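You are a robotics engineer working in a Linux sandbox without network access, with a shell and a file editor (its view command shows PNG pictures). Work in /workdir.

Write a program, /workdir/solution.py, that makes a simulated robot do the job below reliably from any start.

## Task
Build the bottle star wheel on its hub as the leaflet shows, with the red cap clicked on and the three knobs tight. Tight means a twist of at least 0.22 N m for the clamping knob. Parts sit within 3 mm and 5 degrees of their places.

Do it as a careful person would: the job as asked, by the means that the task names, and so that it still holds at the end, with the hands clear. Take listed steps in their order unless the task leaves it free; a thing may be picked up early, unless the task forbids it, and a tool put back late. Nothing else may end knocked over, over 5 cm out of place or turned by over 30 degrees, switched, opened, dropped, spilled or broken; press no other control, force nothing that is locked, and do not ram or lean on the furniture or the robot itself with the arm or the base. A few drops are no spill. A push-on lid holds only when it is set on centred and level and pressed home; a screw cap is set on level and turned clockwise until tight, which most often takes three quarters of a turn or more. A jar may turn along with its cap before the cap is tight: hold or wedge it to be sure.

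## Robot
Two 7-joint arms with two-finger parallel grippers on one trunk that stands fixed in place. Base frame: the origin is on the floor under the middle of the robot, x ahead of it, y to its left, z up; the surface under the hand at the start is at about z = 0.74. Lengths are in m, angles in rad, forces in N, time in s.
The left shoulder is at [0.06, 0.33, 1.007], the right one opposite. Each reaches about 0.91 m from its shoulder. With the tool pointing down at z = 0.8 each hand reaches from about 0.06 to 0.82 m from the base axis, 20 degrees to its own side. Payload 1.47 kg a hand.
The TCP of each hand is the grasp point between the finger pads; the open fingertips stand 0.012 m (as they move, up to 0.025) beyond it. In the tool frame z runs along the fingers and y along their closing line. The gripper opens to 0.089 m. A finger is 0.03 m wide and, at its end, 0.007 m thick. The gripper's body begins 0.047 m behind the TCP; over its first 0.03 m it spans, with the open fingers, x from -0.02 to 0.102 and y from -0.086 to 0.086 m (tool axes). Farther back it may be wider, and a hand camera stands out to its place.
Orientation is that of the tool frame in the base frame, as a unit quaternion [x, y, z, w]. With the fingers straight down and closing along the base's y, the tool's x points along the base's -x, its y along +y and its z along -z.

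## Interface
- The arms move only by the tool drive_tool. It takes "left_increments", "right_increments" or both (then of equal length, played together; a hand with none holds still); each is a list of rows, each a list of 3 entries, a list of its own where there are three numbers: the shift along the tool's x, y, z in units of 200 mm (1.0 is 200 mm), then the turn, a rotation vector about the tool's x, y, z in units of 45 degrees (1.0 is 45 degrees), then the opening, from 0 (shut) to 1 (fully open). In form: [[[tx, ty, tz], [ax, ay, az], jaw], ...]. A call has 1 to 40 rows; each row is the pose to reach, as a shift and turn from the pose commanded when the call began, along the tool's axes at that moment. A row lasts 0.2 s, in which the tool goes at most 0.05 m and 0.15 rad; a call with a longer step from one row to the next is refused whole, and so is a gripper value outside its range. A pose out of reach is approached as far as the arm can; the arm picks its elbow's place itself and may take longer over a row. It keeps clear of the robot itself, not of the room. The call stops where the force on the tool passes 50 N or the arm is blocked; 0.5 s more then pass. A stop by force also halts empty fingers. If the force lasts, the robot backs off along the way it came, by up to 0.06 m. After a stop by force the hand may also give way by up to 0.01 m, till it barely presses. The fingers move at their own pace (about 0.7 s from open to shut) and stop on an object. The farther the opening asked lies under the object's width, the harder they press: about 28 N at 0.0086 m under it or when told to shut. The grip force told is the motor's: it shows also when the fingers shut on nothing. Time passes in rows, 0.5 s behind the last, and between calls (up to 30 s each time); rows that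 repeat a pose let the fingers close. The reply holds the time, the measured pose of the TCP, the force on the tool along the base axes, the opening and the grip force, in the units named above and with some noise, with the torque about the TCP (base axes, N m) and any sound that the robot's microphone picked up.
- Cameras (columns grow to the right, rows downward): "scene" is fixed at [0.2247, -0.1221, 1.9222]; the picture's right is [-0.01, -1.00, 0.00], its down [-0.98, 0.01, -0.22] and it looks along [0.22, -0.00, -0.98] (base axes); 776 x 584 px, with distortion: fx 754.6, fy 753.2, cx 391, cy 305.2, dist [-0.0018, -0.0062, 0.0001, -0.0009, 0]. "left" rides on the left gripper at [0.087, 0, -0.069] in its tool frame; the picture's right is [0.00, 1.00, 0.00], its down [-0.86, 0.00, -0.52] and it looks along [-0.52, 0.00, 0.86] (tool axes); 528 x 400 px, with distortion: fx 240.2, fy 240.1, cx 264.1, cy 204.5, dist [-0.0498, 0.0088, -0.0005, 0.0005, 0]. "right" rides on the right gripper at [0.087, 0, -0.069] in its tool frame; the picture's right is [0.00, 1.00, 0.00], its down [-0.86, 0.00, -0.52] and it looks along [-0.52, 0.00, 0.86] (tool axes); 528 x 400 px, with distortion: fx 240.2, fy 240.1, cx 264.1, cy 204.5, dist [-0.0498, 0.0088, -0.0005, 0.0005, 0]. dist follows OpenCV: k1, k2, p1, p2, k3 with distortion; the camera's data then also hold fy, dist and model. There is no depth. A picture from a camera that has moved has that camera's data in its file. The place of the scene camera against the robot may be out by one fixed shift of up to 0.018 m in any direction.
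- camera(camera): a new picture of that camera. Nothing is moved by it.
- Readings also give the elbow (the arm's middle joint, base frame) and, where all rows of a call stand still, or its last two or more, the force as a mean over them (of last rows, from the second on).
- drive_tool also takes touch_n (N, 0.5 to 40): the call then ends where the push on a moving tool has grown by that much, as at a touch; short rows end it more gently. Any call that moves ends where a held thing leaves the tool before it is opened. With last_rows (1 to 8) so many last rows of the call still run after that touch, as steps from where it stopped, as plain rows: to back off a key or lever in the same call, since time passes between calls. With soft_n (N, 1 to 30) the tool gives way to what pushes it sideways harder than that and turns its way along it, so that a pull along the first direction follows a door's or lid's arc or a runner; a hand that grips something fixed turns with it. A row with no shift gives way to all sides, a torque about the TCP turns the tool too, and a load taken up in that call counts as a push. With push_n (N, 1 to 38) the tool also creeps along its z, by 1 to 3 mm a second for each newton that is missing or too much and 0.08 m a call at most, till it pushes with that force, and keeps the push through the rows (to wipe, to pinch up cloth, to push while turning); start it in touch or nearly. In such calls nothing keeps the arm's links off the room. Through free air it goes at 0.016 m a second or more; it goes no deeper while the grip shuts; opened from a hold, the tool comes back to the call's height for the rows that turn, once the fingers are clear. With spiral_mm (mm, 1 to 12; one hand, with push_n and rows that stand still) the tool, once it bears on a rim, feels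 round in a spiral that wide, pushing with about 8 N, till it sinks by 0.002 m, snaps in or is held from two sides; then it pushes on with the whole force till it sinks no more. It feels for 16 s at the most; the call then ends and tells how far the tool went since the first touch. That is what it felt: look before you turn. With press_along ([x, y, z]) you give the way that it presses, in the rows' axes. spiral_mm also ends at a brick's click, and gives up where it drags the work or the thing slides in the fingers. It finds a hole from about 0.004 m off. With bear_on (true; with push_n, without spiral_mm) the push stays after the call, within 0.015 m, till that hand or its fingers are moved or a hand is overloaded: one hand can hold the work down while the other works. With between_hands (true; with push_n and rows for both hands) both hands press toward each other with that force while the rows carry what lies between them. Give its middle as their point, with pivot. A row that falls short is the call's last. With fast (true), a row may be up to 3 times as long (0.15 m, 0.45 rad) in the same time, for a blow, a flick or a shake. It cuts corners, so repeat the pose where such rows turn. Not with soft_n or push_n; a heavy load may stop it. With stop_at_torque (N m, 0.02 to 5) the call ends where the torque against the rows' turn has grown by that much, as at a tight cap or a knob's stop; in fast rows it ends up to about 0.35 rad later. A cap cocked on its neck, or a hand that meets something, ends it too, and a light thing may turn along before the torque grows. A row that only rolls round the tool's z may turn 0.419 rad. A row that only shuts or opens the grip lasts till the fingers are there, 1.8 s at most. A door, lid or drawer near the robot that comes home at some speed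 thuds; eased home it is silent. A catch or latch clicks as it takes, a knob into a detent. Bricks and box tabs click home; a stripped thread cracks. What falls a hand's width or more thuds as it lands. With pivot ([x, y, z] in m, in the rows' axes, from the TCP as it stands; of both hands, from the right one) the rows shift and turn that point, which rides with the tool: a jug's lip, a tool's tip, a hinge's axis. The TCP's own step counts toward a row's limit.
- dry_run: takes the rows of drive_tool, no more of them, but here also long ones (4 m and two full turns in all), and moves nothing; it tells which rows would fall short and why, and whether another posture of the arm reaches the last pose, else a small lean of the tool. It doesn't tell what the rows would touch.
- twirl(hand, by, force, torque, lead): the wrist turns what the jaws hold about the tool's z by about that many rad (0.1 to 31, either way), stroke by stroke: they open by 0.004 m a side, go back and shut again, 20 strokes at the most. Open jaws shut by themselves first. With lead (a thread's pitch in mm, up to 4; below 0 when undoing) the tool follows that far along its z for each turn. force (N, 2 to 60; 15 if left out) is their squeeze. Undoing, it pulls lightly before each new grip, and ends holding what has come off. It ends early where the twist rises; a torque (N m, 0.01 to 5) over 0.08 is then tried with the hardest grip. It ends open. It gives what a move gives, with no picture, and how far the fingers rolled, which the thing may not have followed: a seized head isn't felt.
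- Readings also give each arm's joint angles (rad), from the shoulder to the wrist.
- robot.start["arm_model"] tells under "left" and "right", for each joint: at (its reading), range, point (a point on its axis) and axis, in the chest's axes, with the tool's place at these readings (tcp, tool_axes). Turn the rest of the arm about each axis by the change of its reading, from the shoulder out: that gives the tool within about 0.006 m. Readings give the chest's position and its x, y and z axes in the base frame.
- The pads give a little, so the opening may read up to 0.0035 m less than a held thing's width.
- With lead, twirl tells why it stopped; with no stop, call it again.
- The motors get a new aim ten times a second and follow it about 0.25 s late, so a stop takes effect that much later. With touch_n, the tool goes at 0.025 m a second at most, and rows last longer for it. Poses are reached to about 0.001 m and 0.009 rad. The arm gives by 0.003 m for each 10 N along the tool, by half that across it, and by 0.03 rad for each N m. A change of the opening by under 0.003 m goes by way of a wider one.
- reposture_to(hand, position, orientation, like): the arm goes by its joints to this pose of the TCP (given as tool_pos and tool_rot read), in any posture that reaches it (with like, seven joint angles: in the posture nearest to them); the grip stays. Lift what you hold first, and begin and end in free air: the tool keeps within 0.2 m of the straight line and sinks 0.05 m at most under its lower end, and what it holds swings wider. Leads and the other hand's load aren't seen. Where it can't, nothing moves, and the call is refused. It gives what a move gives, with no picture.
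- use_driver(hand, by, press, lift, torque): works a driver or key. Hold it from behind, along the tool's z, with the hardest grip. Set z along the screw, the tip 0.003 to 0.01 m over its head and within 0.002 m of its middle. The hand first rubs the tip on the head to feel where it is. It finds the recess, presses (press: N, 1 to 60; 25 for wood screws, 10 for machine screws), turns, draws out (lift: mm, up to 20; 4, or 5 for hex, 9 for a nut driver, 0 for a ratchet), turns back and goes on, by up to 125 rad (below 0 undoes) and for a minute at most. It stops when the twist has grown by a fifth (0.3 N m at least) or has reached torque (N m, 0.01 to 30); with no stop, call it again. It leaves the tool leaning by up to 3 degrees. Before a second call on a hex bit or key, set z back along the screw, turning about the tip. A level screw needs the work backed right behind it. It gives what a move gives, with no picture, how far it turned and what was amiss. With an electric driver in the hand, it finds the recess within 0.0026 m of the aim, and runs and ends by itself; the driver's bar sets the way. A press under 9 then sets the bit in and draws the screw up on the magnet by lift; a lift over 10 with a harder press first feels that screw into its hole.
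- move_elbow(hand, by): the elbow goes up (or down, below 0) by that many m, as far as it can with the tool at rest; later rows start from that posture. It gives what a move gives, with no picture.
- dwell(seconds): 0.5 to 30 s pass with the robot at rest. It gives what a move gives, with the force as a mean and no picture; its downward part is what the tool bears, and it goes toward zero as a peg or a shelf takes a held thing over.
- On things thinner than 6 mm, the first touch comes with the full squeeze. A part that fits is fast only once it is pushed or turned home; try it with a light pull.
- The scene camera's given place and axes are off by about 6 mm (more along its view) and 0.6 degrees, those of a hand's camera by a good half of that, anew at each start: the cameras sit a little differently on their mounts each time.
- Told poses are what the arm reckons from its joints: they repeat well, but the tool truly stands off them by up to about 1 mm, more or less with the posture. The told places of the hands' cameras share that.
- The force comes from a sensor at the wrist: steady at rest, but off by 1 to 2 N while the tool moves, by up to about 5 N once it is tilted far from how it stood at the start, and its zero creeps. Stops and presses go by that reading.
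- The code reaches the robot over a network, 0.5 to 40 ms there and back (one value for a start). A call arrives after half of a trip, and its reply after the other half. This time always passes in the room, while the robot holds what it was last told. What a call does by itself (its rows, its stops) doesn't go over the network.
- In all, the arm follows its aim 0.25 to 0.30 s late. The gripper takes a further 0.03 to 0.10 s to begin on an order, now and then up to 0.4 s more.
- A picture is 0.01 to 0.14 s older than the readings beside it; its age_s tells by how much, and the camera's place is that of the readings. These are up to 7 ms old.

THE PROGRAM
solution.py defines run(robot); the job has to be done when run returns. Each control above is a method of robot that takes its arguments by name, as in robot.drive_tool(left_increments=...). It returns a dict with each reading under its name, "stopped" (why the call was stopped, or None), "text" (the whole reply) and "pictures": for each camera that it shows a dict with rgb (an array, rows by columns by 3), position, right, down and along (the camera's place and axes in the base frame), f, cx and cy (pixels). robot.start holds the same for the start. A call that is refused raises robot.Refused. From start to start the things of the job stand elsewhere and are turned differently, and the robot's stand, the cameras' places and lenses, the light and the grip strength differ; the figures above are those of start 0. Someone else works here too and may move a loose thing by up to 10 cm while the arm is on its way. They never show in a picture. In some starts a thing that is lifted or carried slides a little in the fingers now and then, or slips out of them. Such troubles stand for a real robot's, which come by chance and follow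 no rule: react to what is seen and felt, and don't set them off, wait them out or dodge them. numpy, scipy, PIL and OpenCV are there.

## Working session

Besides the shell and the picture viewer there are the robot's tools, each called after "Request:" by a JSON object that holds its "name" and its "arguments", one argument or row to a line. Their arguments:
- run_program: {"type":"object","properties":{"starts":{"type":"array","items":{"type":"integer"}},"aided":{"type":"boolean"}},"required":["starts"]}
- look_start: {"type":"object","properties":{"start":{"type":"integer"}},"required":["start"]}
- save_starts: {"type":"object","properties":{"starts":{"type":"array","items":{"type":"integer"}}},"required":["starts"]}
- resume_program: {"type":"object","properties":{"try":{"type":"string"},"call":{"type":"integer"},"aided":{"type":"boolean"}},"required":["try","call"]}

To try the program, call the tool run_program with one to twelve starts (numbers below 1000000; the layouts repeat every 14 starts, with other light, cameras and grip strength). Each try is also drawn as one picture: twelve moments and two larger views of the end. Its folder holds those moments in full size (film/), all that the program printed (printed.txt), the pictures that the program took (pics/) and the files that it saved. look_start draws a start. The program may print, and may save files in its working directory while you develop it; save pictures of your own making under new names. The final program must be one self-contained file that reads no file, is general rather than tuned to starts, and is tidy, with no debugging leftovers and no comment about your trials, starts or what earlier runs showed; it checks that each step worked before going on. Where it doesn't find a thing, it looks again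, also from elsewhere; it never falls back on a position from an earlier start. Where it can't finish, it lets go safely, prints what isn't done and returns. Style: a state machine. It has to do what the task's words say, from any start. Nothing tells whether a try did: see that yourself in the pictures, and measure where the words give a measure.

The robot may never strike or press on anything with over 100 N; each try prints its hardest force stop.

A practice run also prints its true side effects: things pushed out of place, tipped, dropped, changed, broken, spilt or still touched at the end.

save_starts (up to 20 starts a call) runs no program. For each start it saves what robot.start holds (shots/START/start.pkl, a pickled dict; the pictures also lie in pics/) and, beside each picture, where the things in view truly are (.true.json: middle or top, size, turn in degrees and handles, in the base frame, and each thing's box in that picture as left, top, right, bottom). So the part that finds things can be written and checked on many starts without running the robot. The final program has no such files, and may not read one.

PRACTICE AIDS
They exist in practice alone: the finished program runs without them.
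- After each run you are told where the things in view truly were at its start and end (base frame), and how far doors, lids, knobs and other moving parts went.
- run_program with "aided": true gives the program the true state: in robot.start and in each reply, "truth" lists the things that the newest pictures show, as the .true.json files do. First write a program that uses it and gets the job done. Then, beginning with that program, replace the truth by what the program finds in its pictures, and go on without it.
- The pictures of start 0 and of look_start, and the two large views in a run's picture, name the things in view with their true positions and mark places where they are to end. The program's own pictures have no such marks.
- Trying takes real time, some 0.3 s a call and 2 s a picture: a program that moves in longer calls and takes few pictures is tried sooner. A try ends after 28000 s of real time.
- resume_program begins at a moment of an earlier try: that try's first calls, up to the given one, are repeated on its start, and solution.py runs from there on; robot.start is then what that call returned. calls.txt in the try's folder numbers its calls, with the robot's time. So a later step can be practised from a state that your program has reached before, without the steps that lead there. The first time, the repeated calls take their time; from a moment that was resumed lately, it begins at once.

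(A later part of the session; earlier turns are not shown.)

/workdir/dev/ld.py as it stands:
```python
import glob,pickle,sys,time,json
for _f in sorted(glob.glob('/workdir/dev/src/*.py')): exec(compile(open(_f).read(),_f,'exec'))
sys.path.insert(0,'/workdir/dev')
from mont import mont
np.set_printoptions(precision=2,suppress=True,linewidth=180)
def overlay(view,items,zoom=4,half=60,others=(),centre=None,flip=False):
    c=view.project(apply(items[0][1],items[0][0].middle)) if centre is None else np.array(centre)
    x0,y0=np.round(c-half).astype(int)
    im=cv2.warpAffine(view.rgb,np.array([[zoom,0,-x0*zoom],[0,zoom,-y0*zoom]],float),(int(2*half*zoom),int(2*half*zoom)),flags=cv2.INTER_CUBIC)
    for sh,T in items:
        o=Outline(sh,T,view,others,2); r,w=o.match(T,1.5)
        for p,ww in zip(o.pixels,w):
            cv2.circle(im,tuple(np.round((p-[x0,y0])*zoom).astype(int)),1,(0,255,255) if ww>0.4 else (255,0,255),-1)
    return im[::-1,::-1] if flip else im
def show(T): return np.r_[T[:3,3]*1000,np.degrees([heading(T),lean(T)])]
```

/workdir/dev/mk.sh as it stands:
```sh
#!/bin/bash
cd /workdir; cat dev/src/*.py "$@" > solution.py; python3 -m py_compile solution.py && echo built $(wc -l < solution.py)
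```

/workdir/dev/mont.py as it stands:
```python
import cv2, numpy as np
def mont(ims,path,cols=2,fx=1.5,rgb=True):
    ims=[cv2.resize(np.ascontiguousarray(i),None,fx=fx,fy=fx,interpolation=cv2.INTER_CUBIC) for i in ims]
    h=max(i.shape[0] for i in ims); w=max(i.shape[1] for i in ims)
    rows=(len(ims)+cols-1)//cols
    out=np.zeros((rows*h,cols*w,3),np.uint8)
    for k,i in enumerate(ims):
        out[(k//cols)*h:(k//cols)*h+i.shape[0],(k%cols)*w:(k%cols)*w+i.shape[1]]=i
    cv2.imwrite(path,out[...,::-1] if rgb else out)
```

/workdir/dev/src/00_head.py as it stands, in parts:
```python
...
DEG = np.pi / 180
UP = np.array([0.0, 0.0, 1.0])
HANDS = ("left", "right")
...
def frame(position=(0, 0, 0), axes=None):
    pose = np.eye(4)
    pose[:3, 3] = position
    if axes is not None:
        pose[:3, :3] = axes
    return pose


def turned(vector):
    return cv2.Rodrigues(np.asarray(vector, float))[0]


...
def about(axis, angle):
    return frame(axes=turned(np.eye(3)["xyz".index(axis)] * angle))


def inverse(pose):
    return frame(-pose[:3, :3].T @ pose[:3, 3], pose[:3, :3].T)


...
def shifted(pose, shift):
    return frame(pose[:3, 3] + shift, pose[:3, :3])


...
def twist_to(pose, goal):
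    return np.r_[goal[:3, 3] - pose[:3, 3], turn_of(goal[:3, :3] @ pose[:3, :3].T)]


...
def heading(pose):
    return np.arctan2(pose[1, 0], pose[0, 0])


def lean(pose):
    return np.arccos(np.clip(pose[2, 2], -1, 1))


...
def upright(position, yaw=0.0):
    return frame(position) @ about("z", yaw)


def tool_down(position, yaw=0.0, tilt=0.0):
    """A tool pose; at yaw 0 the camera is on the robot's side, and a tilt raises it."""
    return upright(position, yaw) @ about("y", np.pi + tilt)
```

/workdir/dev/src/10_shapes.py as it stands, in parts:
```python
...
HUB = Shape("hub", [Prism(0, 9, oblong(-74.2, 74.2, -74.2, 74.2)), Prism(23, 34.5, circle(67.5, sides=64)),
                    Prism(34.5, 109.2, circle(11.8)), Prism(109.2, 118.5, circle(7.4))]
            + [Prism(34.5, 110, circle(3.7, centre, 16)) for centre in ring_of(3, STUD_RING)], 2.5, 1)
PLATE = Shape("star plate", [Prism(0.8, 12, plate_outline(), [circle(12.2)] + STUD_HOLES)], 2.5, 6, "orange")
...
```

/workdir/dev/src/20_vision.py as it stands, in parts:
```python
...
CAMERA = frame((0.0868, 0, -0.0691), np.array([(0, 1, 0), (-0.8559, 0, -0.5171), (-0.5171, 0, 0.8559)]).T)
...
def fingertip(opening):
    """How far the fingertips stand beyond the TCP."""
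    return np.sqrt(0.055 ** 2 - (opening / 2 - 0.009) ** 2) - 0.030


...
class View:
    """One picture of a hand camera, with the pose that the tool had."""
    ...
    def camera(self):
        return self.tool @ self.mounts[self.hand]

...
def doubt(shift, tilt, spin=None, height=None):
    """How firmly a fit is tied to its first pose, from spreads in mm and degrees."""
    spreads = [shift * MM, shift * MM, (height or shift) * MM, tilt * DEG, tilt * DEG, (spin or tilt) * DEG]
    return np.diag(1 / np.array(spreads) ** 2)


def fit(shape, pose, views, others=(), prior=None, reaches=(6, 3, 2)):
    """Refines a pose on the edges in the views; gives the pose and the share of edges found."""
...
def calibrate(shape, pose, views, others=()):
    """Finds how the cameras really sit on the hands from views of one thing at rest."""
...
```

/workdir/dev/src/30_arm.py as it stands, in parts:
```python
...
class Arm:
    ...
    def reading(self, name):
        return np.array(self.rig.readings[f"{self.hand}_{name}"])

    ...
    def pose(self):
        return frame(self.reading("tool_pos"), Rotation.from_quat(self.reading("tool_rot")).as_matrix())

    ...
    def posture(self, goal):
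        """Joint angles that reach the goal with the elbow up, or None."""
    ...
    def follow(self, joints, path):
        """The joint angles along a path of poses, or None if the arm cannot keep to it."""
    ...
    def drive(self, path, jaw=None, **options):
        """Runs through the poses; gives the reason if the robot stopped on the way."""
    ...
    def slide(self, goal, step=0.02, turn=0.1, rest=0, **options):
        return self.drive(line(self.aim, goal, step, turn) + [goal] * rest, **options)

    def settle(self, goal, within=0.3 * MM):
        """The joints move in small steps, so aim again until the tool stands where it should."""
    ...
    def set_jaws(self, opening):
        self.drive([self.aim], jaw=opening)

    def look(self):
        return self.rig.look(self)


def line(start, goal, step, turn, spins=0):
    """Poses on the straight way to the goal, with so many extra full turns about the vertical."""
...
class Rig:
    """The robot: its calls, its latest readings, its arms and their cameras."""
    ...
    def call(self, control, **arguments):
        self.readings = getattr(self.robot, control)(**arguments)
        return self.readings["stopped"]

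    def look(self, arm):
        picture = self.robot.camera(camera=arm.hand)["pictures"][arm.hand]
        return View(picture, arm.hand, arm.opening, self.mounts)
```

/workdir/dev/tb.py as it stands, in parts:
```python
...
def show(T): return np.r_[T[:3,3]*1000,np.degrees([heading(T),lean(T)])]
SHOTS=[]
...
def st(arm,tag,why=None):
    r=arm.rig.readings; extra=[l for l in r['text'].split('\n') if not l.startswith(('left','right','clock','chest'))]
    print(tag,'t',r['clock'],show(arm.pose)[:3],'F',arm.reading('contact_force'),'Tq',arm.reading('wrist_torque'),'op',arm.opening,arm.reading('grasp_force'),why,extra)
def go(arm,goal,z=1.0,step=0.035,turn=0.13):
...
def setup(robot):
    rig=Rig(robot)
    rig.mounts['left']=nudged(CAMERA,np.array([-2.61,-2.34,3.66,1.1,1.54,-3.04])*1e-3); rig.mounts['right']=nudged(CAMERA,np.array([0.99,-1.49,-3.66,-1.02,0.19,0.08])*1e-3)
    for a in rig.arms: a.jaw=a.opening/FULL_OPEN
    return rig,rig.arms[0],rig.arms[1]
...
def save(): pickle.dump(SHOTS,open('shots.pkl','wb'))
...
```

```bash
cd /workdir
cat > dev/t2.py <<'EOF'
def trial(arm,P,k,r,deep,tilt=0,lift=0.014):
    A=P@about('z',k*60*DEG)
    G=A@frame((r,0,0.006))@about('y',np.pi+tilt*DEG)@frame((0,0,0.006+deep-fingertip(0.028)))
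    arm.slide(G@frame((0,0,-0.04)),0.02); arm.settle(G@frame((0,0,-0.03)))
    w=arm.slide(G,0.005,rest=1); y=G[:3,1]
    arm.rig.call('dwell',seconds=1); z0=arm.reading('wrist_torque'); zf=arm.reading('contact_force')
    arm.set_jaws(0)
    C=A@frame((0.103,0,0.006))
    out=[]
    def tq():
        t=[]
        for _ in range(2):
            arm.rig.call('dwell',seconds=0.5); f=arm.reading('contact_force')-zf
            t.append((arm.reading('wrist_torque')-z0+np.cross(arm.pose[:3,3]-C[:3,3],f))@y)
        return np.mean(t)
    for a in (3,6):
        arm.slide(C@about('y',-a*DEG)@inverse(C)@G,turn=0.02); out.append(tq())
    print('r',r,'deep',deep,'tilt',tilt,'op',arm.opening,arm.reading('grasp_force'),np.array(out))
    arm.set_jaws(0.05); arm.slide(G@frame((0,0,-0.04)),0.02,rest=1)
    v=arm.look(); T,a=fit(PLATE,A,[v],prior=doubt(10,1,10,1),reaches=(10,6,3,2))
    return upright((T[0,3],T[1,3],P[2,3]),heading(T)-k*60*DEG)
def run(robot):
    rig,L,R=setup(robot)
    P=upright((0.5745,0.1193,0.7584),8*DEG)
    A=P@about('z',2*60*DEG)
    G=A@frame((0.108,0,0.1))@about('y',np.pi)
    go(L,G); L.set_jaws(0.05)
    for r,deep,tilt in [(0.1105,0.003,0),(0.1105,0.013,0),(0.112,0.003,0),(0.114,0.003,0),(0.109,0.003,0),(0.1105,0.003,0)]:
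        P=trial(L,P,2,r,deep,tilt)
    save()
EOF
dev/mk.sh dev/tb.py dev/t2.py; python3 - <<'EOF'
import pickle
s=pickle.load(open('/workdir/shots/3/start.pkl','rb'))
print(s.keys()); print(s['text'][:1500])
EOF
```

```text
built 728
dict_keys(['stopped', 'text', 'clock', 'left_tool_pos', 'left_tool_rot', 'left_contact_force', 'left_wrist_torque', 'left_opening', 'left_grasp_force', 'left_joint angles', 'left_elbow', 'right_tool_pos', 'right_tool_rot', 'right_contact_force', 'right_wrist_torque', 'right_opening', 'right_grasp_force', 'right_joint angles', 'right_elbow', 'chest position', 'chest axes', 'pictures', 'arm_model'])
clock: 0.0
left_tool_pos: [0.3642, 0.1436, 1.0984]
left_tool_rot: [0.0, 1.0, 0.0, 0.0]
left_contact_force: [0.0, 0.0, 0.0]
left_wrist_torque: [0.0, 0.0, 0.0]
left_opening: 0.0888
left_grasp_force: 0.1
left_joint angles: [1.068, -0.447, -0.394, 2.056, -0.168, 1.503, -2.423]
left_elbow: [0.0371, 0.413, 1.292]
right_tool_pos: [0.4133, -0.2079, 1.0501]
right_tool_rot: [0.002, 1.0, 0.001, 0.0]
right_contact_force: [0.0, 0.0, 0.0]
right_wrist_torque: [0.0, 0.0, 0.0]
right_opening: 0.0888
right_grasp_force: 0.0
right_joint angles: [1.389, -0.585, -0.815, 2.14, -0.415, 1.438, -2.416]
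right_elbow: [0.074, -0.466, 1.2709]
chest position: [-0.0, 0.0001, 1.007]
chest axes: [[1.0, 0.0004, 0.0], [-0.0004, 1.0, 0.0], [0.0, 0.0, 1.0]]
```

Request:
{"name": "run_program", "arguments": {
  "starts": [0]
}}

```text
start 0: the program ran to its end; ended at 116 s after 102 calls; force stops 0; side effects: none; picture: runs/009_start0/film.png
truly, at the start (base frame, m): star plate middle [0.575, 0.12, 0.764], turned -82.0 degrees; star plate middle [0.563, -0.515, 0.759], turned 3.0 degrees; pocket pad middle [0.294, 0.261, 0.775], turned 25.0 degrees; pocket pad middle [0.412, 0.122, 0.775], turned 61.0 degrees; pocket pad middle [0.662, -0.117, 0.775], turned -179.0 degrees; pocket pad middle [0.379, 0.335, 0.775], turned -129.0 degrees; pocket pad middle [0.534, 0.349, 0.775], turned 40.0 degrees; pocket pad middle [0.338, 0.136, 0.764], turned -10.0 degrees; spacer middle [0.412, -0.121, 0.755], turned 177.0 degrees; brass washer middle [0.33, -0.067, 0.759], turned -90.0 degrees; spacer middle [0.433, -0.279, 0.755], turned 146.0 degrees; brass washer middle [0.33, -0.12, 0.759], turned -90.0 degrees; spacer middle [0.42, -0.042, 0.755], turned -51.0 degrees; brass washer middle [0.33, -0.173, 0.759], turned -90.0 degrees; clamp disc middle [0.408, -0.548, 0.75], turned -76.0 degrees; clamping knob middle [0.638, -0.048, 0.76], turned -178.0 degrees
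truly, at the end (base frame, m): star plate middle [0.576, 0.118, 0.764], turned -81.0 degrees; star plate middle [0.563, -0.515, 0.759], turned 3.0 degrees; pocket pad middle [0.294, 0.261, 0.775], turned 25.0 degrees; pocket pad middle [0.412, 0.122, 0.775], turned 61.0 degrees; pocket pad middle [0.662, -0.117, 0.775], turned -179.0 degrees; pocket pad middle [0.379, 0.335, 0.775], turned -129.0 degrees; pocket pad middle [0.534, 0.349, 0.775], turned 40.0 degrees; pocket pad middle [0.338, 0.136, 0.764], turned -10.0 degrees; spacer middle [0.412, -0.121, 0.755], turned 177.0 degrees; brass washer middle [0.33, -0.067, 0.759], turned -90.0 degrees; spacer middle [0.433, -0.279, 0.755], turned 146.0 degrees; brass washer middle [0.33, -0.12, 0.759], turned -90.0 degrees; spacer middle [0.42, -0.042, 0.755], turned -51.0 degrees; brass washer middle [0.33, -0.173, 0.759], turned -90.0 degrees; clamp disc middle [0.408, -0.548, 0.75], turned -76.0 degrees; clamping knob middle [0.638, -0.048, 0.76], turned -178.0 degrees
r 0.1105 deep 0.003 tilt 0 op 0.0281 28.0 [0.27 0.33]
r 0.1105 deep 0.013 tilt 0 op 0.0276 28.1 [0.33 0.29]
r 0.112 deep 0.003 tilt 0 op 0.0281 27.6 [0.15 0.17]
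r 0.114 deep 0.003 tilt 0 op 0.0281 28.1 [0.13 0.12]
r 0.109 deep 0.003 tilt 0 op 0.0283 27.9 [0.21 0.23]
r 0.1105 deep 0.003 tilt 0 op 0.0281 27.9 [0.33 0.39]
```

```bash
cd /workdir; cat > dev/t2.py <<'EOF'
def trial(arm,P,k,r,deep,ask,lift=0.012):
    A=P@about('z',k*60*DEG)
    G=A@frame((r,0,0.006))@about('y',np.pi)@frame((0,0,0.006+deep-fingertip(0.028)))
    arm.settle(G@frame((0,0,-0.02)))
    w=arm.slide(G,0.005,rest=1); arm.set_jaws(ask)
    H=inverse(G)@A
    arm.slide(shifted(G,UP*lift),0.002,rest=2); arm.rig.call('dwell',seconds=4)
    v=arm.look(); T1,a1=fit(PLATE,shifted(A,UP*lift*0.7),[v],reaches=(14,8,4,2))
    print('r',r,'deep',deep,'ask',ask,'op',arm.opening,arm.reading('grasp_force'),'lean %.1f'%(lean(T1)/DEG),'ag %.2f'%a1,'Fz',arm.reading('contact_force')[2])
    arm.slide(G,0.003,rest=1); arm.set_jaws(0.05); arm.slide(G@frame((0,0,-0.02)),0.02,rest=1)
    v=arm.look(); T,a=fit(PLATE,A,[v],prior=doubt(10,1,10,1),reaches=(10,6,3,2))
    return upright((T[0,3],T[1,3],P[2,3]),heading(T)-k*60*DEG)
def run(robot):
    rig,L,R=setup(robot)
    P=upright((0.5745,0.1193,0.7584),8*DEG)
    A=P@about('z',2*60*DEG)
    G=A@frame((0.108,0,0.1))@about('y',np.pi)
    go(L,G); L.set_jaws(0.05)
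    for r,deep in [(0.1105,0.003),(0.1105,0.013),(0.1125,0.003)]:
        for ask in (0.022,0.023,0.024,0.025):
            P=trial(L,P,2,r,deep,ask)
    save()
EOF
dev/mk.sh dev/tb.py dev/t2.py
```

```text
built 720
```

Request:
{"name": "run_program", "arguments": {
  "starts": [0]
}}

```text
start 0: the program ran to its end; ended at 210 s after 149 calls; force stops 0; side effects: none; picture: runs/010_start0/film.png
truly, at the start (base frame, m): star plate middle [0.575, 0.12, 0.764], turned -82.0 degrees; star plate middle [0.563, -0.515, 0.759], turned 3.0 degrees; pocket pad middle [0.294, 0.261, 0.775], turned 25.0 degrees; pocket pad middle [0.412, 0.122, 0.775], turned 61.0 degrees; pocket pad middle [0.662, -0.117, 0.775], turned -179.0 degrees; pocket pad middle [0.379, 0.335, 0.775], turned -129.0 degrees; pocket pad middle [0.534, 0.349, 0.775], turned 40.0 degrees; pocket pad middle [0.338, 0.136, 0.764], turned -10.0 degrees; spacer middle [0.412, -0.121, 0.755], turned 177.0 degrees; brass washer middle [0.33, -0.067, 0.759], turned -90.0 degrees; spacer middle [0.433, -0.279, 0.755], turned 146.0 degrees; brass washer middle [0.33, -0.12, 0.759], turned -90.0 degrees; spacer middle [0.42, -0.042, 0.755], turned -51.0 degrees; brass washer middle [0.33, -0.173, 0.759], turned -90.0 degrees; clamp disc middle [0.408, -0.548, 0.75], turned -76.0 degrees; clamping knob middle [0.638, -0.048, 0.76], turned -178.0 degrees
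truly, at the end (base frame, m): star plate middle [0.573, 0.115, 0.764], turned -80.0 degrees; star plate middle [0.563, -0.515, 0.759], turned 3.0 degrees; pocket pad middle [0.294, 0.261, 0.775], turned 25.0 degrees; pocket pad middle [0.412, 0.122, 0.775], turned 61.0 degrees; pocket pad middle [0.662, -0.117, 0.775], turned -179.0 degrees; pocket pad middle [0.379, 0.335, 0.775], turned -129.0 degrees; pocket pad middle [0.534, 0.349, 0.775], turned 40.0 degrees; pocket pad middle [0.338, 0.136, 0.764], turned -10.0 degrees; spacer middle [0.412, -0.121, 0.755], turned 177.0 degrees; brass washer middle [0.33, -0.067, 0.759], turned -90.0 degrees; spacer middle [0.433, -0.279, 0.755], turned 146.0 degrees; brass washer middle [0.33, -0.12, 0.759], turned -90.0 degrees; spacer middle [0.42, -0.042, 0.755], turned -51.0 degrees; brass washer middle [0.33, -0.173, 0.759], turned -90.0 degrees; clamp disc middle [0.408, -0.548, 0.75], turned -76.0 degrees; clamping knob middle [0.638, -0.048, 0.76], turned -178.0 degrees
r 0.1105 deep 0.003 ask 0.022 op 0.0281 16.7 lean 4.8 ag 0.65 Fz -1.2
r 0.1105 deep 0.003 ask 0.023 op 0.0281 14.1 lean 4.6 ag 0.65 Fz -1.1
r 0.1105 deep 0.003 ask 0.024 op 0.0281 10.9 lean 4.7 ag 0.65 Fz -1.4
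r 0.1105 deep 0.003 ask 0.025 op 0.0281 8.3 lean 4.6 ag 0.65 Fz -1.1
r 0.1105 deep 0.013 ask 0.022 op 0.0276 15.8 lean 4.4 ag 0.62 Fz -1.9
r 0.1105 deep 0.013 ask 0.023 op 0.0276 13.8 lean 4.4 ag 0.62 Fz -1.7
r 0.1105 deep 0.013 ask 0.024 op 0.0276 11.1 lean 4.3 ag 0.62 Fz -1.4
r 0.1105 deep 0.013 ask 0.025 op 0.0276 8.6 lean 4.6 ag 0.61 Fz -1.4
r 0.1125 deep 0.003 ask 0.022 op 0.0281 16.1 lean 4.6 ag 0.63 Fz -1.8
r 0.1125 deep 0.003 ask 0.023 op 0.0281 13.7 lean 4.4 ag 0.64 Fz -1.6
r 0.1125 deep 0.003 ask 0.024 op 0.0281 11.1 lean 4.6 ag 0.64 Fz -1.6
r 0.1125 deep 0.003 ask 0.025 op 0.0281 8.9 lean 4.4 ag 0.63 Fz -1.5
```

```bash
cd /workdir
python3 - <<'EOF'
exec(open('/workdir/dev/ld.py').read())
class R: pass
r=R(); r.start=pickle.load(open('shots/0/start.pkl','rb'))
rig=Rig(r); L,Rr=rig.arms
print(L.limits, L.shoulder, L.pivots, L.axes, L.zero)
def lookpose(eye,yaw,tilt):
    T=tool_down((0,0,0),yaw*DEG,tilt*DEG); C=T@CAMERA
    return shifted(T,np.array(eye)-C[:3,3])
for arm,ys in ((L,(0,0.22,0.45)),(Rr,(-0.22,-0.43,-0.65))):
    for x in (0.33,0.6):
        for y in ys:
            T=lookpose((x,y,1.03),180,31); t=time.time(); q=arm.posture(T); print(arm.hand,x,y,T[:3,3],q,round(time.time()-t,4))
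EOF
```

```text
[[-2.93  2.93]
 [-1.9   1.94]
 [-2.93  2.93]
 [ 0.07  3.04]
 [-2.93  2.93]
 [-1.54  2.99]
 [-2.93  2.93]] [0.06 0.33 1.01] [[0.06 0.33 1.01]
 [0.06 0.33 1.01]
 [0.04 0.34 1.3 ]
 [0.08 0.31 1.3 ]
 [0.39 0.14 1.3 ]
 [0.39 0.14 1.3 ]
 [0.45 0.1  1.2 ]] [[ 0.    0.   -1.  ]
 [ 0.46  0.89  0.  ]
 [ 0.07 -0.04 -1.  ]
 [ 0.51  0.86  0.  ]
 [-0.84  0.49  0.23]
 [ 0.51  0.86  0.  ]
 [-0.    0.    1.  ]] [ 0.48 -0.08  0.05  1.89  0.    1.33 -2.61]
left 0.33 0 [0.29 0.   0.93] [ 1.17 -0.29 -0.    2.56 -0.73  0.78  1.67] 0.0016
left 0.33 0.22 [0.29 0.22 0.93] None 0.0015
left 0.33 0.45 [0.29 0.45 0.93] None 0.0015
left 0.6 0 [0.56 0.   0.93] [ 0.68  0.24 -0.04  2.02 -0.64  0.53  1.15] 0.0013
left 0.6 0.22 [0.56 0.22 0.93] [ 0.2  -0.05  0.    2.44 -0.45  0.24  0.61] 0.0015
left 0.6 0.45 [0.56 0.45 0.93] [-0.22 -0.05 -0.    2.43  0.47  0.25 -0.65] 0.0015
right 0.33 -0.22 [ 0.29 -0.22  0.93] None 0.0015
right 0.33 -0.43 [ 0.29 -0.43  0.93] None 0.0015
right 0.33 -0.65 [ 0.29 -0.65  0.93] [-1.15 -0.33  0.    2.59  0.73  0.78 -1.66] 0.0016
right 0.6 -0.22 [ 0.56 -0.22  0.93] [ 0.2  -0.05  0.    2.44 -0.45  0.24  0.61] 0.0015
right 0.6 -0.43 [ 0.56 -0.43  0.93] [-0.18 -0.06 -0.01  2.45  0.42  0.24 -0.56] 0.0014
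right 0.6 -0.65 [ 0.56 -0.65  0.93] [-0.67  0.22  0.04  2.05  0.64  0.51 -1.14] 0.0012
```

```bash
cd /workdir; cat > dev/t3.py <<'EOF'
def eyepose(eye,yaw,tilt):
    T=tool_down((0,0,0),yaw*DEG,tilt*DEG); C=T@CAMERA
    return shifted(T,np.array(eye)-C[:3,3])
TRUTH=[]
def grab(arm,tag):
    r=arm.rig.robot.camera(camera=arm.hand); TRUTH.append(r.get('truth'))
    SHOTS.append(dict(tag=tag,hand=arm.hand,opening=arm.opening,picture=r['pictures'][arm.hand],joints=arm.joints))
def trav(arm,goal,z=0.93):
    a=arm.aim; up=shifted(a,UP*max(0,z-a[2,3])); ov=shifted(goal,UP*max(0,z-goal[2,3]))
    for spins in (0,1,-1):
        p=(line(a,up,0.045,0.14) if a[2,3]<z else [])+line(up,ov,0.045,0.14,spins)+(line(ov,goal,0.045,0.14) if goal[2,3]<z else [])
        if arm.follow(arm.joints,p) is not None:
            w=arm.drive(p+[goal])
            if w: st(arm,'trav',w)
            return True
    q=arm.posture(ov)
    if q is None: print('unreachable',arm.hand,show(goal)); return False
    print('reposture',arm.hand,show(goal),arm.joints,q)
    arm.rig.call('reposture_to',hand=arm.hand,position=ov[:3,3].tolist(),orientation=Rotation.from_matrix(ov[:3,:3]).as_quat().tolist(),like=q.tolist()); arm.aim=arm.pose
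    print('  got',arm.joints); arm.slide(goal,0.04,rest=1); return True
def run(robot):
    import time
    rig=Rig(robot); L,R=rig.arms
    truth=robot.start['truth']; truth=truth['things'] if isinstance(truth,dict) else truth
    W=np.array([t['centre'] for t in truth if t['name']=='brass washer']).mean(0); hub=np.array([W[0]+0.2,W[1]-0.03,0.79])
    plates=[np.array(t['centre']) for t in truth if t['name']=='star plate']
    L.set_jaws(0); R.set_jaws(0); print('grip on nothing',L.reading('grasp_force'),R.reading('grasp_force'))
    L.jaw=R.jaw=1.0
    for arm,ys in ((L,(0.15,0.35,0.55)),(R,(-0.05,-0.25,-0.45,-0.65))):
        for x,yy in ((0.25,ys[::-1]),(0.48,ys)):
            for y in yy:
                if trav(arm,eyepose((x,y,1.03),0,15)): grab(arm,'survey')
        P=min(plates,key=lambda p:np.linalg.norm(p-arm.shoulder))
        for yaw,tilt in ((0,20),(60,0),(120,10),(180,0),(240,10)):
            T=lookpose(P,0.22,yaw*arm.side,tilt)
            if arm.posture(T) is not None and trav(arm,T,0.9): grab(arm,'plate')
        if arm is R:
            for yaw,tilt in ((-270,0),(-180,0),(-90,0),(0,0)):
                T=lookpose(hub,0.24,yaw,tilt)
                if arm.posture(T) is not None and trav(arm,T,0.9): grab(arm,'hub')
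            G=tool_down((hub[0],hub[1],0.865)); trav(R,shifted(G,UP*0.03)); R.set_jaws(0.04); R.slide(shifted(G,UP*0.012)); R.set_jaws(0); print('grip on post',R.opening,R.reading('grasp_force')); R.set_jaws(0.05)
        trav(arm,tool_down((0.25,0.55*arm.side,1.05)))
    r=robot.camera(camera='scene'); TRUTH.append(r.get('truth'))
    pickle.dump(dict(shots=SHOTS,truth=[truth]+TRUTH,scene=r['pictures']['scene'],hub=hub),open('survey.pkl','wb'))
EOF
dev/mk.sh dev/tb.py dev/t3.py
```

```text
built 742
```

Request:
{"name": "run_program", "arguments": {
  "starts": [14,15],
  "aided": true
}}

```text
start 14: the program ran to its end; ended at 157 s after 75 calls; force stops 0; side effects: none; picture: runs/011_start14/film.png
truly, at the start (base frame, m): star plate middle [0.575, 0.12, 0.764], turned -82.0 degrees; star plate middle [0.563, -0.515, 0.759], turned 3.0 degrees; pocket pad middle [0.294, 0.261, 0.775], turned 25.0 degrees; pocket pad middle [0.412, 0.122, 0.775], turned 61.0 degrees; pocket pad middle [0.662, -0.117, 0.775], turned -179.0 degrees; pocket pad middle [0.379, 0.335, 0.775], turned -129.0 degrees; pocket pad middle [0.534, 0.349, 0.775], turned 40.0 degrees; pocket pad middle [0.338, 0.136, 0.764], turned -10.0 degrees; spacer middle [0.412, -0.121, 0.755], turned 177.0 degrees; brass washer middle [0.33, -0.067, 0.759], turned -90.0 degrees; spacer middle [0.433, -0.279, 0.755], turned 146.0 degrees; brass washer middle [0.33, -0.12, 0.759], turned -90.0 degrees; spacer middle [0.42, -0.042, 0.755], turned -51.0 degrees; brass washer middle [0.33, -0.173, 0.759], turned -90.0 degrees; clamp disc middle [0.408, -0.548, 0.75], turned -76.0 degrees; clamping knob middle [0.638, -0.048, 0.76], turned -178.0 degrees
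truly, at the end (base frame, m): star plate middle [0.575, 0.12, 0.764], turned -82.0 degrees; star plate middle [0.563, -0.515, 0.759], turned 3.0 degrees; pocket pad middle [0.294, 0.261, 0.775], turned 25.0 degrees; pocket pad middle [0.412, 0.122, 0.775], turned 61.0 degrees; pocket pad middle [0.662, -0.117, 0.775], turned -179.0 degrees; pocket pad middle [0.379, 0.335, 0.775], turned -129.0 degrees; pocket pad middle [0.534, 0.349, 0.775], turned 40.0 degrees; pocket pad middle [0.338, 0.136, 0.764], turned -10.0 degrees; spacer middle [0.412, -0.121, 0.755], turned 177.0 degrees; brass washer middle [0.33, -0.067, 0.759], turned -90.0 degrees; spacer middle [0.433, -0.279, 0.755], turned 146.0 degrees; brass washer middle [0.33, -0.12, 0.759], turned -90.0 degrees; spacer middle [0.42, -0.042, 0.755], turned -51.0 degrees; brass washer middle [0.33, -0.173, 0.759], turned -90.0 degrees; clamp disc middle [0.408, -0.548, 0.75], turned -76.0 degrees; clamping knob middle [0.638, -0.048, 0.76], turned -178.0 degrees
grip on nothing 17.0 17.0
reposture left [545.96 150.   940.79 180.   165.  ] [ 1.21 -0.41 -0.64  2.42 -0.08  1.27 -2.46] [ 0.32  0.39  0.    1.58  0.08  1.42 -2.84]
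  got [ 0.3   0.39  0.02  1.58  0.07  1.42 -2.84]
unreachable left [545.96 350.   940.79 180.   165.  ]
reposture right [ 578.43 -515.    880.23  180.    160.  ] [ 2.33 -0.66 -2.7   1.22 -0.37  1.57  2.77] [-0.3   0.62 -0.    1.34 -0.1   1.52  2.86]
  got [-0.27  0.62 -0.05  1.34 -0.07  1.52  2.85]
grip on post 0.016 21.0

start 15: the program ran to its end; ended at 148 s after 71 calls; force stops 0; side effects: none; picture: runs/011_start15/film.png
truly, at the start (base frame, m): star plate middle [0.575, 0.02, 0.764], turned -82.0 degrees; star plate middle [0.542, -0.529, 0.764], turned -46.0 degrees; pocket pad middle [0.498, 0.167, 0.775], turned -73.0 degrees; pocket pad middle [0.289, 0.141, 0.775], turned -51.0 degrees; pocket pad middle [0.506, 0.237, 0.775], turned 55.0 degrees; pocket pad middle [0.427, 0.241, 0.775], turned 1.0 degrees; pocket pad middle [0.382, 0.011, 0.75], turned 3.0 degrees; pocket pad middle [0.372, 0.329, 0.775], turned -5.0 degrees; spacer middle [0.419, -0.097, 0.755], turned 15.0 degrees; brass washer middle [0.33, -0.167, 0.759], turned -90.0 degrees; spacer middle [0.383, 0.091, 0.759], turned -2.0 degrees; brass washer middle [0.33, -0.22, 0.759], turned -90.0 degrees; spacer middle [0.544, -0.141, 0.755], turned 161.0 degrees; brass washer middle [0.33, -0.273, 0.759], turned -90.0 degrees; clamp disc middle [0.474, -0.637, 0.75], turned -120.0 degrees; clamping knob middle [0.408, -0.182, 0.76], turned -34.0 degrees
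truly, at the end (base frame, m): star plate middle [0.575, 0.02, 0.764], turned -82.0 degrees; star plate middle [0.542, -0.529, 0.764], turned -46.0 degrees; pocket pad middle [0.498, 0.167, 0.775], turned -73.0 degrees; pocket pad middle [0.289, 0.141, 0.775], turned -51.0 degrees; pocket pad middle [0.506, 0.237, 0.775], turned 55.0 degrees; pocket pad middle [0.427, 0.241, 0.775], turned 1.0 degrees; pocket pad middle [0.382, 0.011, 0.75], turned 3.0 degrees; spacer middle [0.419, -0.097, 0.755], turned 15.0 degrees; brass washer middle [0.33, -0.167, 0.759], turned -90.0 degrees; spacer middle [0.383, 0.091, 0.759], turned -2.0 degrees; brass washer middle [0.33, -0.22, 0.759], turned -90.0 degrees; spacer middle [0.544, -0.141, 0.755], turned 161.0 degrees; brass washer middle [0.33, -0.273, 0.759], turned -90.0 degrees; clamp disc middle [0.474, -0.637, 0.75], turned -120.0 degrees; clamping knob middle [0.408, -0.182, 0.76], turned -34.0 degrees; clamping knob middle [0.65, -0.277, 0.76], turned -111.0 degrees
grip on nothing 20.2 22.8
reposture left [545.96 150.   940.79 180.   165.  ] [ 1.45 -0.5  -0.84  2.41 -0.2   1.29 -2.35] [ 0.32  0.39  0.    1.58  0.08  1.42 -2.85]
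  got [ 0.31  0.39  0.01  1.58  0.08  1.43 -2.85]
unreachable left [545.96 350.   940.79 180.   165.  ]
grip on post 0.0159 27.7
```

```bash
cd /workdir; ls -la --time-style=full-iso runs/011_start14/calls.txt runs/011_start15/calls.txt runs/011_start14/pics/000_left.png runs/011_start15/pics/000_left.png
cat > dev/sv.py <<'EOF'
exec(open('/workdir/dev/ld.py').read())
def load(start):
    f=sorted(glob.glob(f'/workdir/runs/*_start{start}/survey.pkl'))[-1]; d=pickle.load(open(f,'rb'))
    mounts={h:CAMERA for h in HANDS}; V=[]
    for s in d['shots']:
        v=View(s['picture'],s['hand'],s['opening'],mounts); v.tag=s['tag']; V.append(v)
    things=[]
    for t in d['truth']:
        if t is None: continue
        for x in (t['things'] if isinstance(t,dict) else t):
            if not any(y['name']==x['name'] and np.linalg.norm(np.subtract(y['centre'],x['centre']))<0.004 for y in things): things.append(x)
    return V,things,d
EOF
python3 - <<'EOF'
exec(open('/workdir/dev/sv.py').read())
V,things,d=load(14)
for t in things: print(t['name'],t['centre'],t.get('yaw'),t.get('tilt'),t.get('size'))
mont([v.rgb[::-1,::-1] for v in V if v.tag=='survey'],'view/a.png',4,0.9)
print([(v.tag,v.hand) for v in V])
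EOF
```

```text
-rw-r--r-- 1 agent agent   1487 1970-01-01 00:00:00.000000000 +0000 runs/011_start14/calls.txt
-rw-r--r-- 1 agent agent 276569 1970-01-01 00:00:00.000000000 +0000 runs/011_start14/pics/000_left.png
-rw-r--r-- 1 agent agent   1401 1970-01-01 00:00:00.000000000 +0000 runs/011_start15/calls.txt
-rw-r--r-- 1 agent agent 327541 1970-01-01 00:00:00.000000000 +0000 runs/011_start15/pics/000_left.png
star plate [0.575, 0.12, 0.764] -82.0 0 [0.203, 0.22, 0.012]
star plate [0.563, -0.515, 0.759] 3.0 7 [0.203, 0.22, 0.012]
pocket pad [0.294, 0.261, 0.775] 25.0 0 [0.021, 0.026, 0.07]
pocket pad [0.412, 0.122, 0.775] 61.0 0 [0.021, 0.026, 0.07]
pocket pad [0.662, -0.117, 0.775] -179.0 0 [0.021, 0.026, 0.07]
pocket pad [0.379, 0.335, 0.775] -129.0 0 [0.021, 0.026, 0.07]
pocket pad [0.534, 0.349, 0.775] 40.0 0 [0.021, 0.026, 0.07]
pocket pad [0.338, 0.136, 0.764] -10.0 62 [0.021, 0.026, 0.07]
spacer [0.412, -0.121, 0.755] 177.0 0 [0.02, 0.02, 0.03]
brass washer [0.33, -0.067, 0.759] -90.0 0 [0.022, 0.022, 0.003]
spacer [0.433, -0.279, 0.755] 146.0 0 [0.02, 0.02, 0.03]
brass washer [0.33, -0.12, 0.759] -90.0 0 [0.022, 0.022, 0.003]
spacer [0.42, -0.042, 0.755] -51.0 0 [0.02, 0.02, 0.03]
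brass washer [0.33, -0.173, 0.759] -90.0 0 [0.022, 0.022, 0.003]
clamp disc [0.408, -0.548, 0.75] -76.0 0 [0.136, 0.135, 0.02]
clamping knob [0.638, -0.048, 0.76] -178.0 0 [0.034, 0.032, 0.041]
[('survey', 'left'), ('survey', 'left'), ('survey', 'left'), ('survey', 'left'), ('survey', 'left'), ('plate', 'left'), ('plate', 'left'), ('plate', 'left'), ('plate', 'left'), ('plate', 'left'), ('survey', 'right'), ('survey', 'right'), ('survey', 'right'), ('survey', 'right'), ('survey', 'right'), ('survey', 'right'), ('survey', 'right'), ('survey', 'right'), ('plate', 'right'), ('plate', 'right'), ('plate', 'right'), ('plate', 'right'), ('plate', 'right'), ('hub', 'right'), ('hub', 'right'), ('hub', 'right'), ('hub', 'right')]
```

View /workdir/view/a.png

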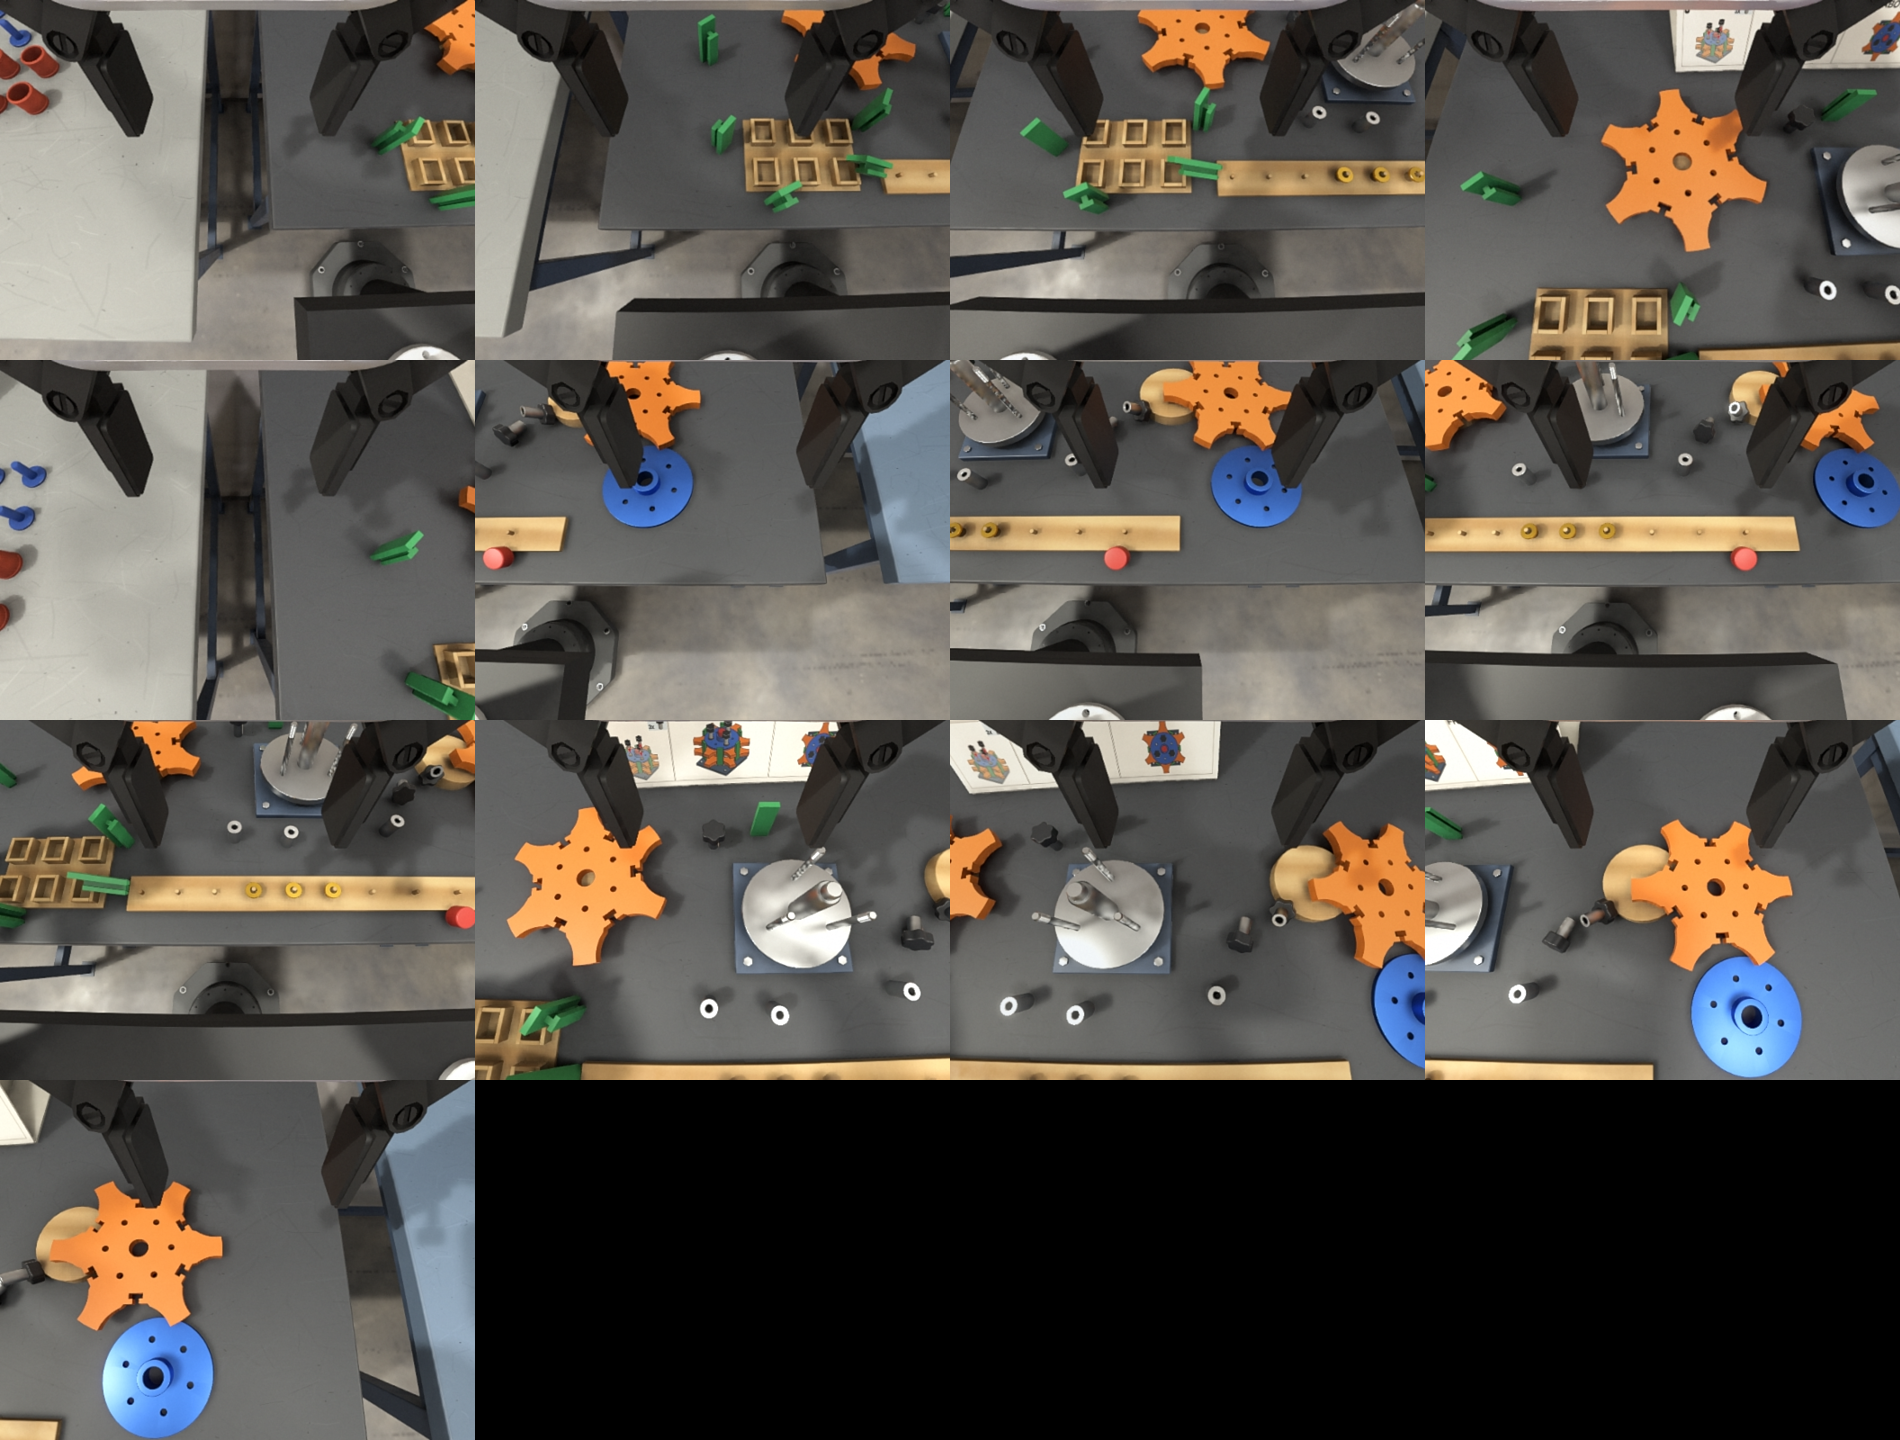

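```bash
cd /workdir; python3 - <<'EOF'
exec(open('/workdir/dev/sv.py').read())
V,things,d=load(14)
P0=upright((0.575,0.12,0.758),8*DEG)
vs=[v for v in V if v.tag=='plate' and v.hand=='left']
P,a=calibrate(PLATE,P0,vs); print(show(P),a,twist_to(CAMERA,vs[0].mounts['left'])*1e3)
vs=[v for v in V if v.tag=='plate' and v.hand=='right']
best=None
for yaw in (93,):
  for ax in range(0,360,45):
    T=frame((0.563,-0.515,0.753),turned(np.array([np.cos(ax*DEG),np.sin(ax*DEG),0])*7*DEG))@about('z',yaw*DEG)
    T,a=fit(PLATE,T,vs,reaches=(10,6,3,2))
    if best is None or a>best[1]: best=T,a
P2,a=calibrate(PLATE,best[0],vs); print(show(P2),a,twist_to(CAMERA,vs[0].mounts['right'])*1e3); print(P2.round(4).tolist())
vs=[v for v in V if v.tag=='hub']
H,a=fit(HUB,upright((0.53,-0.15,0.74)),vs,prior=doubt(5,0.05,5,3)); print(show(H),a)
for v in vs: print(show(fit(HUB,H,[v],prior=doubt(5,0.01,0.01,0.01))[0]))
EOF
```

```text
[574.7  120.11 758.93   8.19   0.09] 0.827178357765482 [-0.13 -2.48 -1.72  2.22 -0.03  2.45]
[ 563.89 -514.62  752.61   93.36    6.81] 0.8147440386886743 [ 5.14  4.44  0.4  -3.22  1.26  0.53]
[[-0.0581, -0.9983, -0.0026, 0.5639], [0.9913, -0.0574, -0.1185, -0.5146], [0.1182, -0.0095, 0.9929, 0.7526], [0.0, 0.0, 0.0, 1.0]]
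[ 530.75 -149.42  739.49   -0.11    0.06] 0.6198688049665407
[ 530.97 -149.74  739.49   -0.11    0.06]
[ 530.63 -149.24  739.49   -0.11    0.06]
[ 530.68 -149.48  739.49   -0.11    0.06]
[ 530.63 -149.28  739.49   -0.11    0.06]
```

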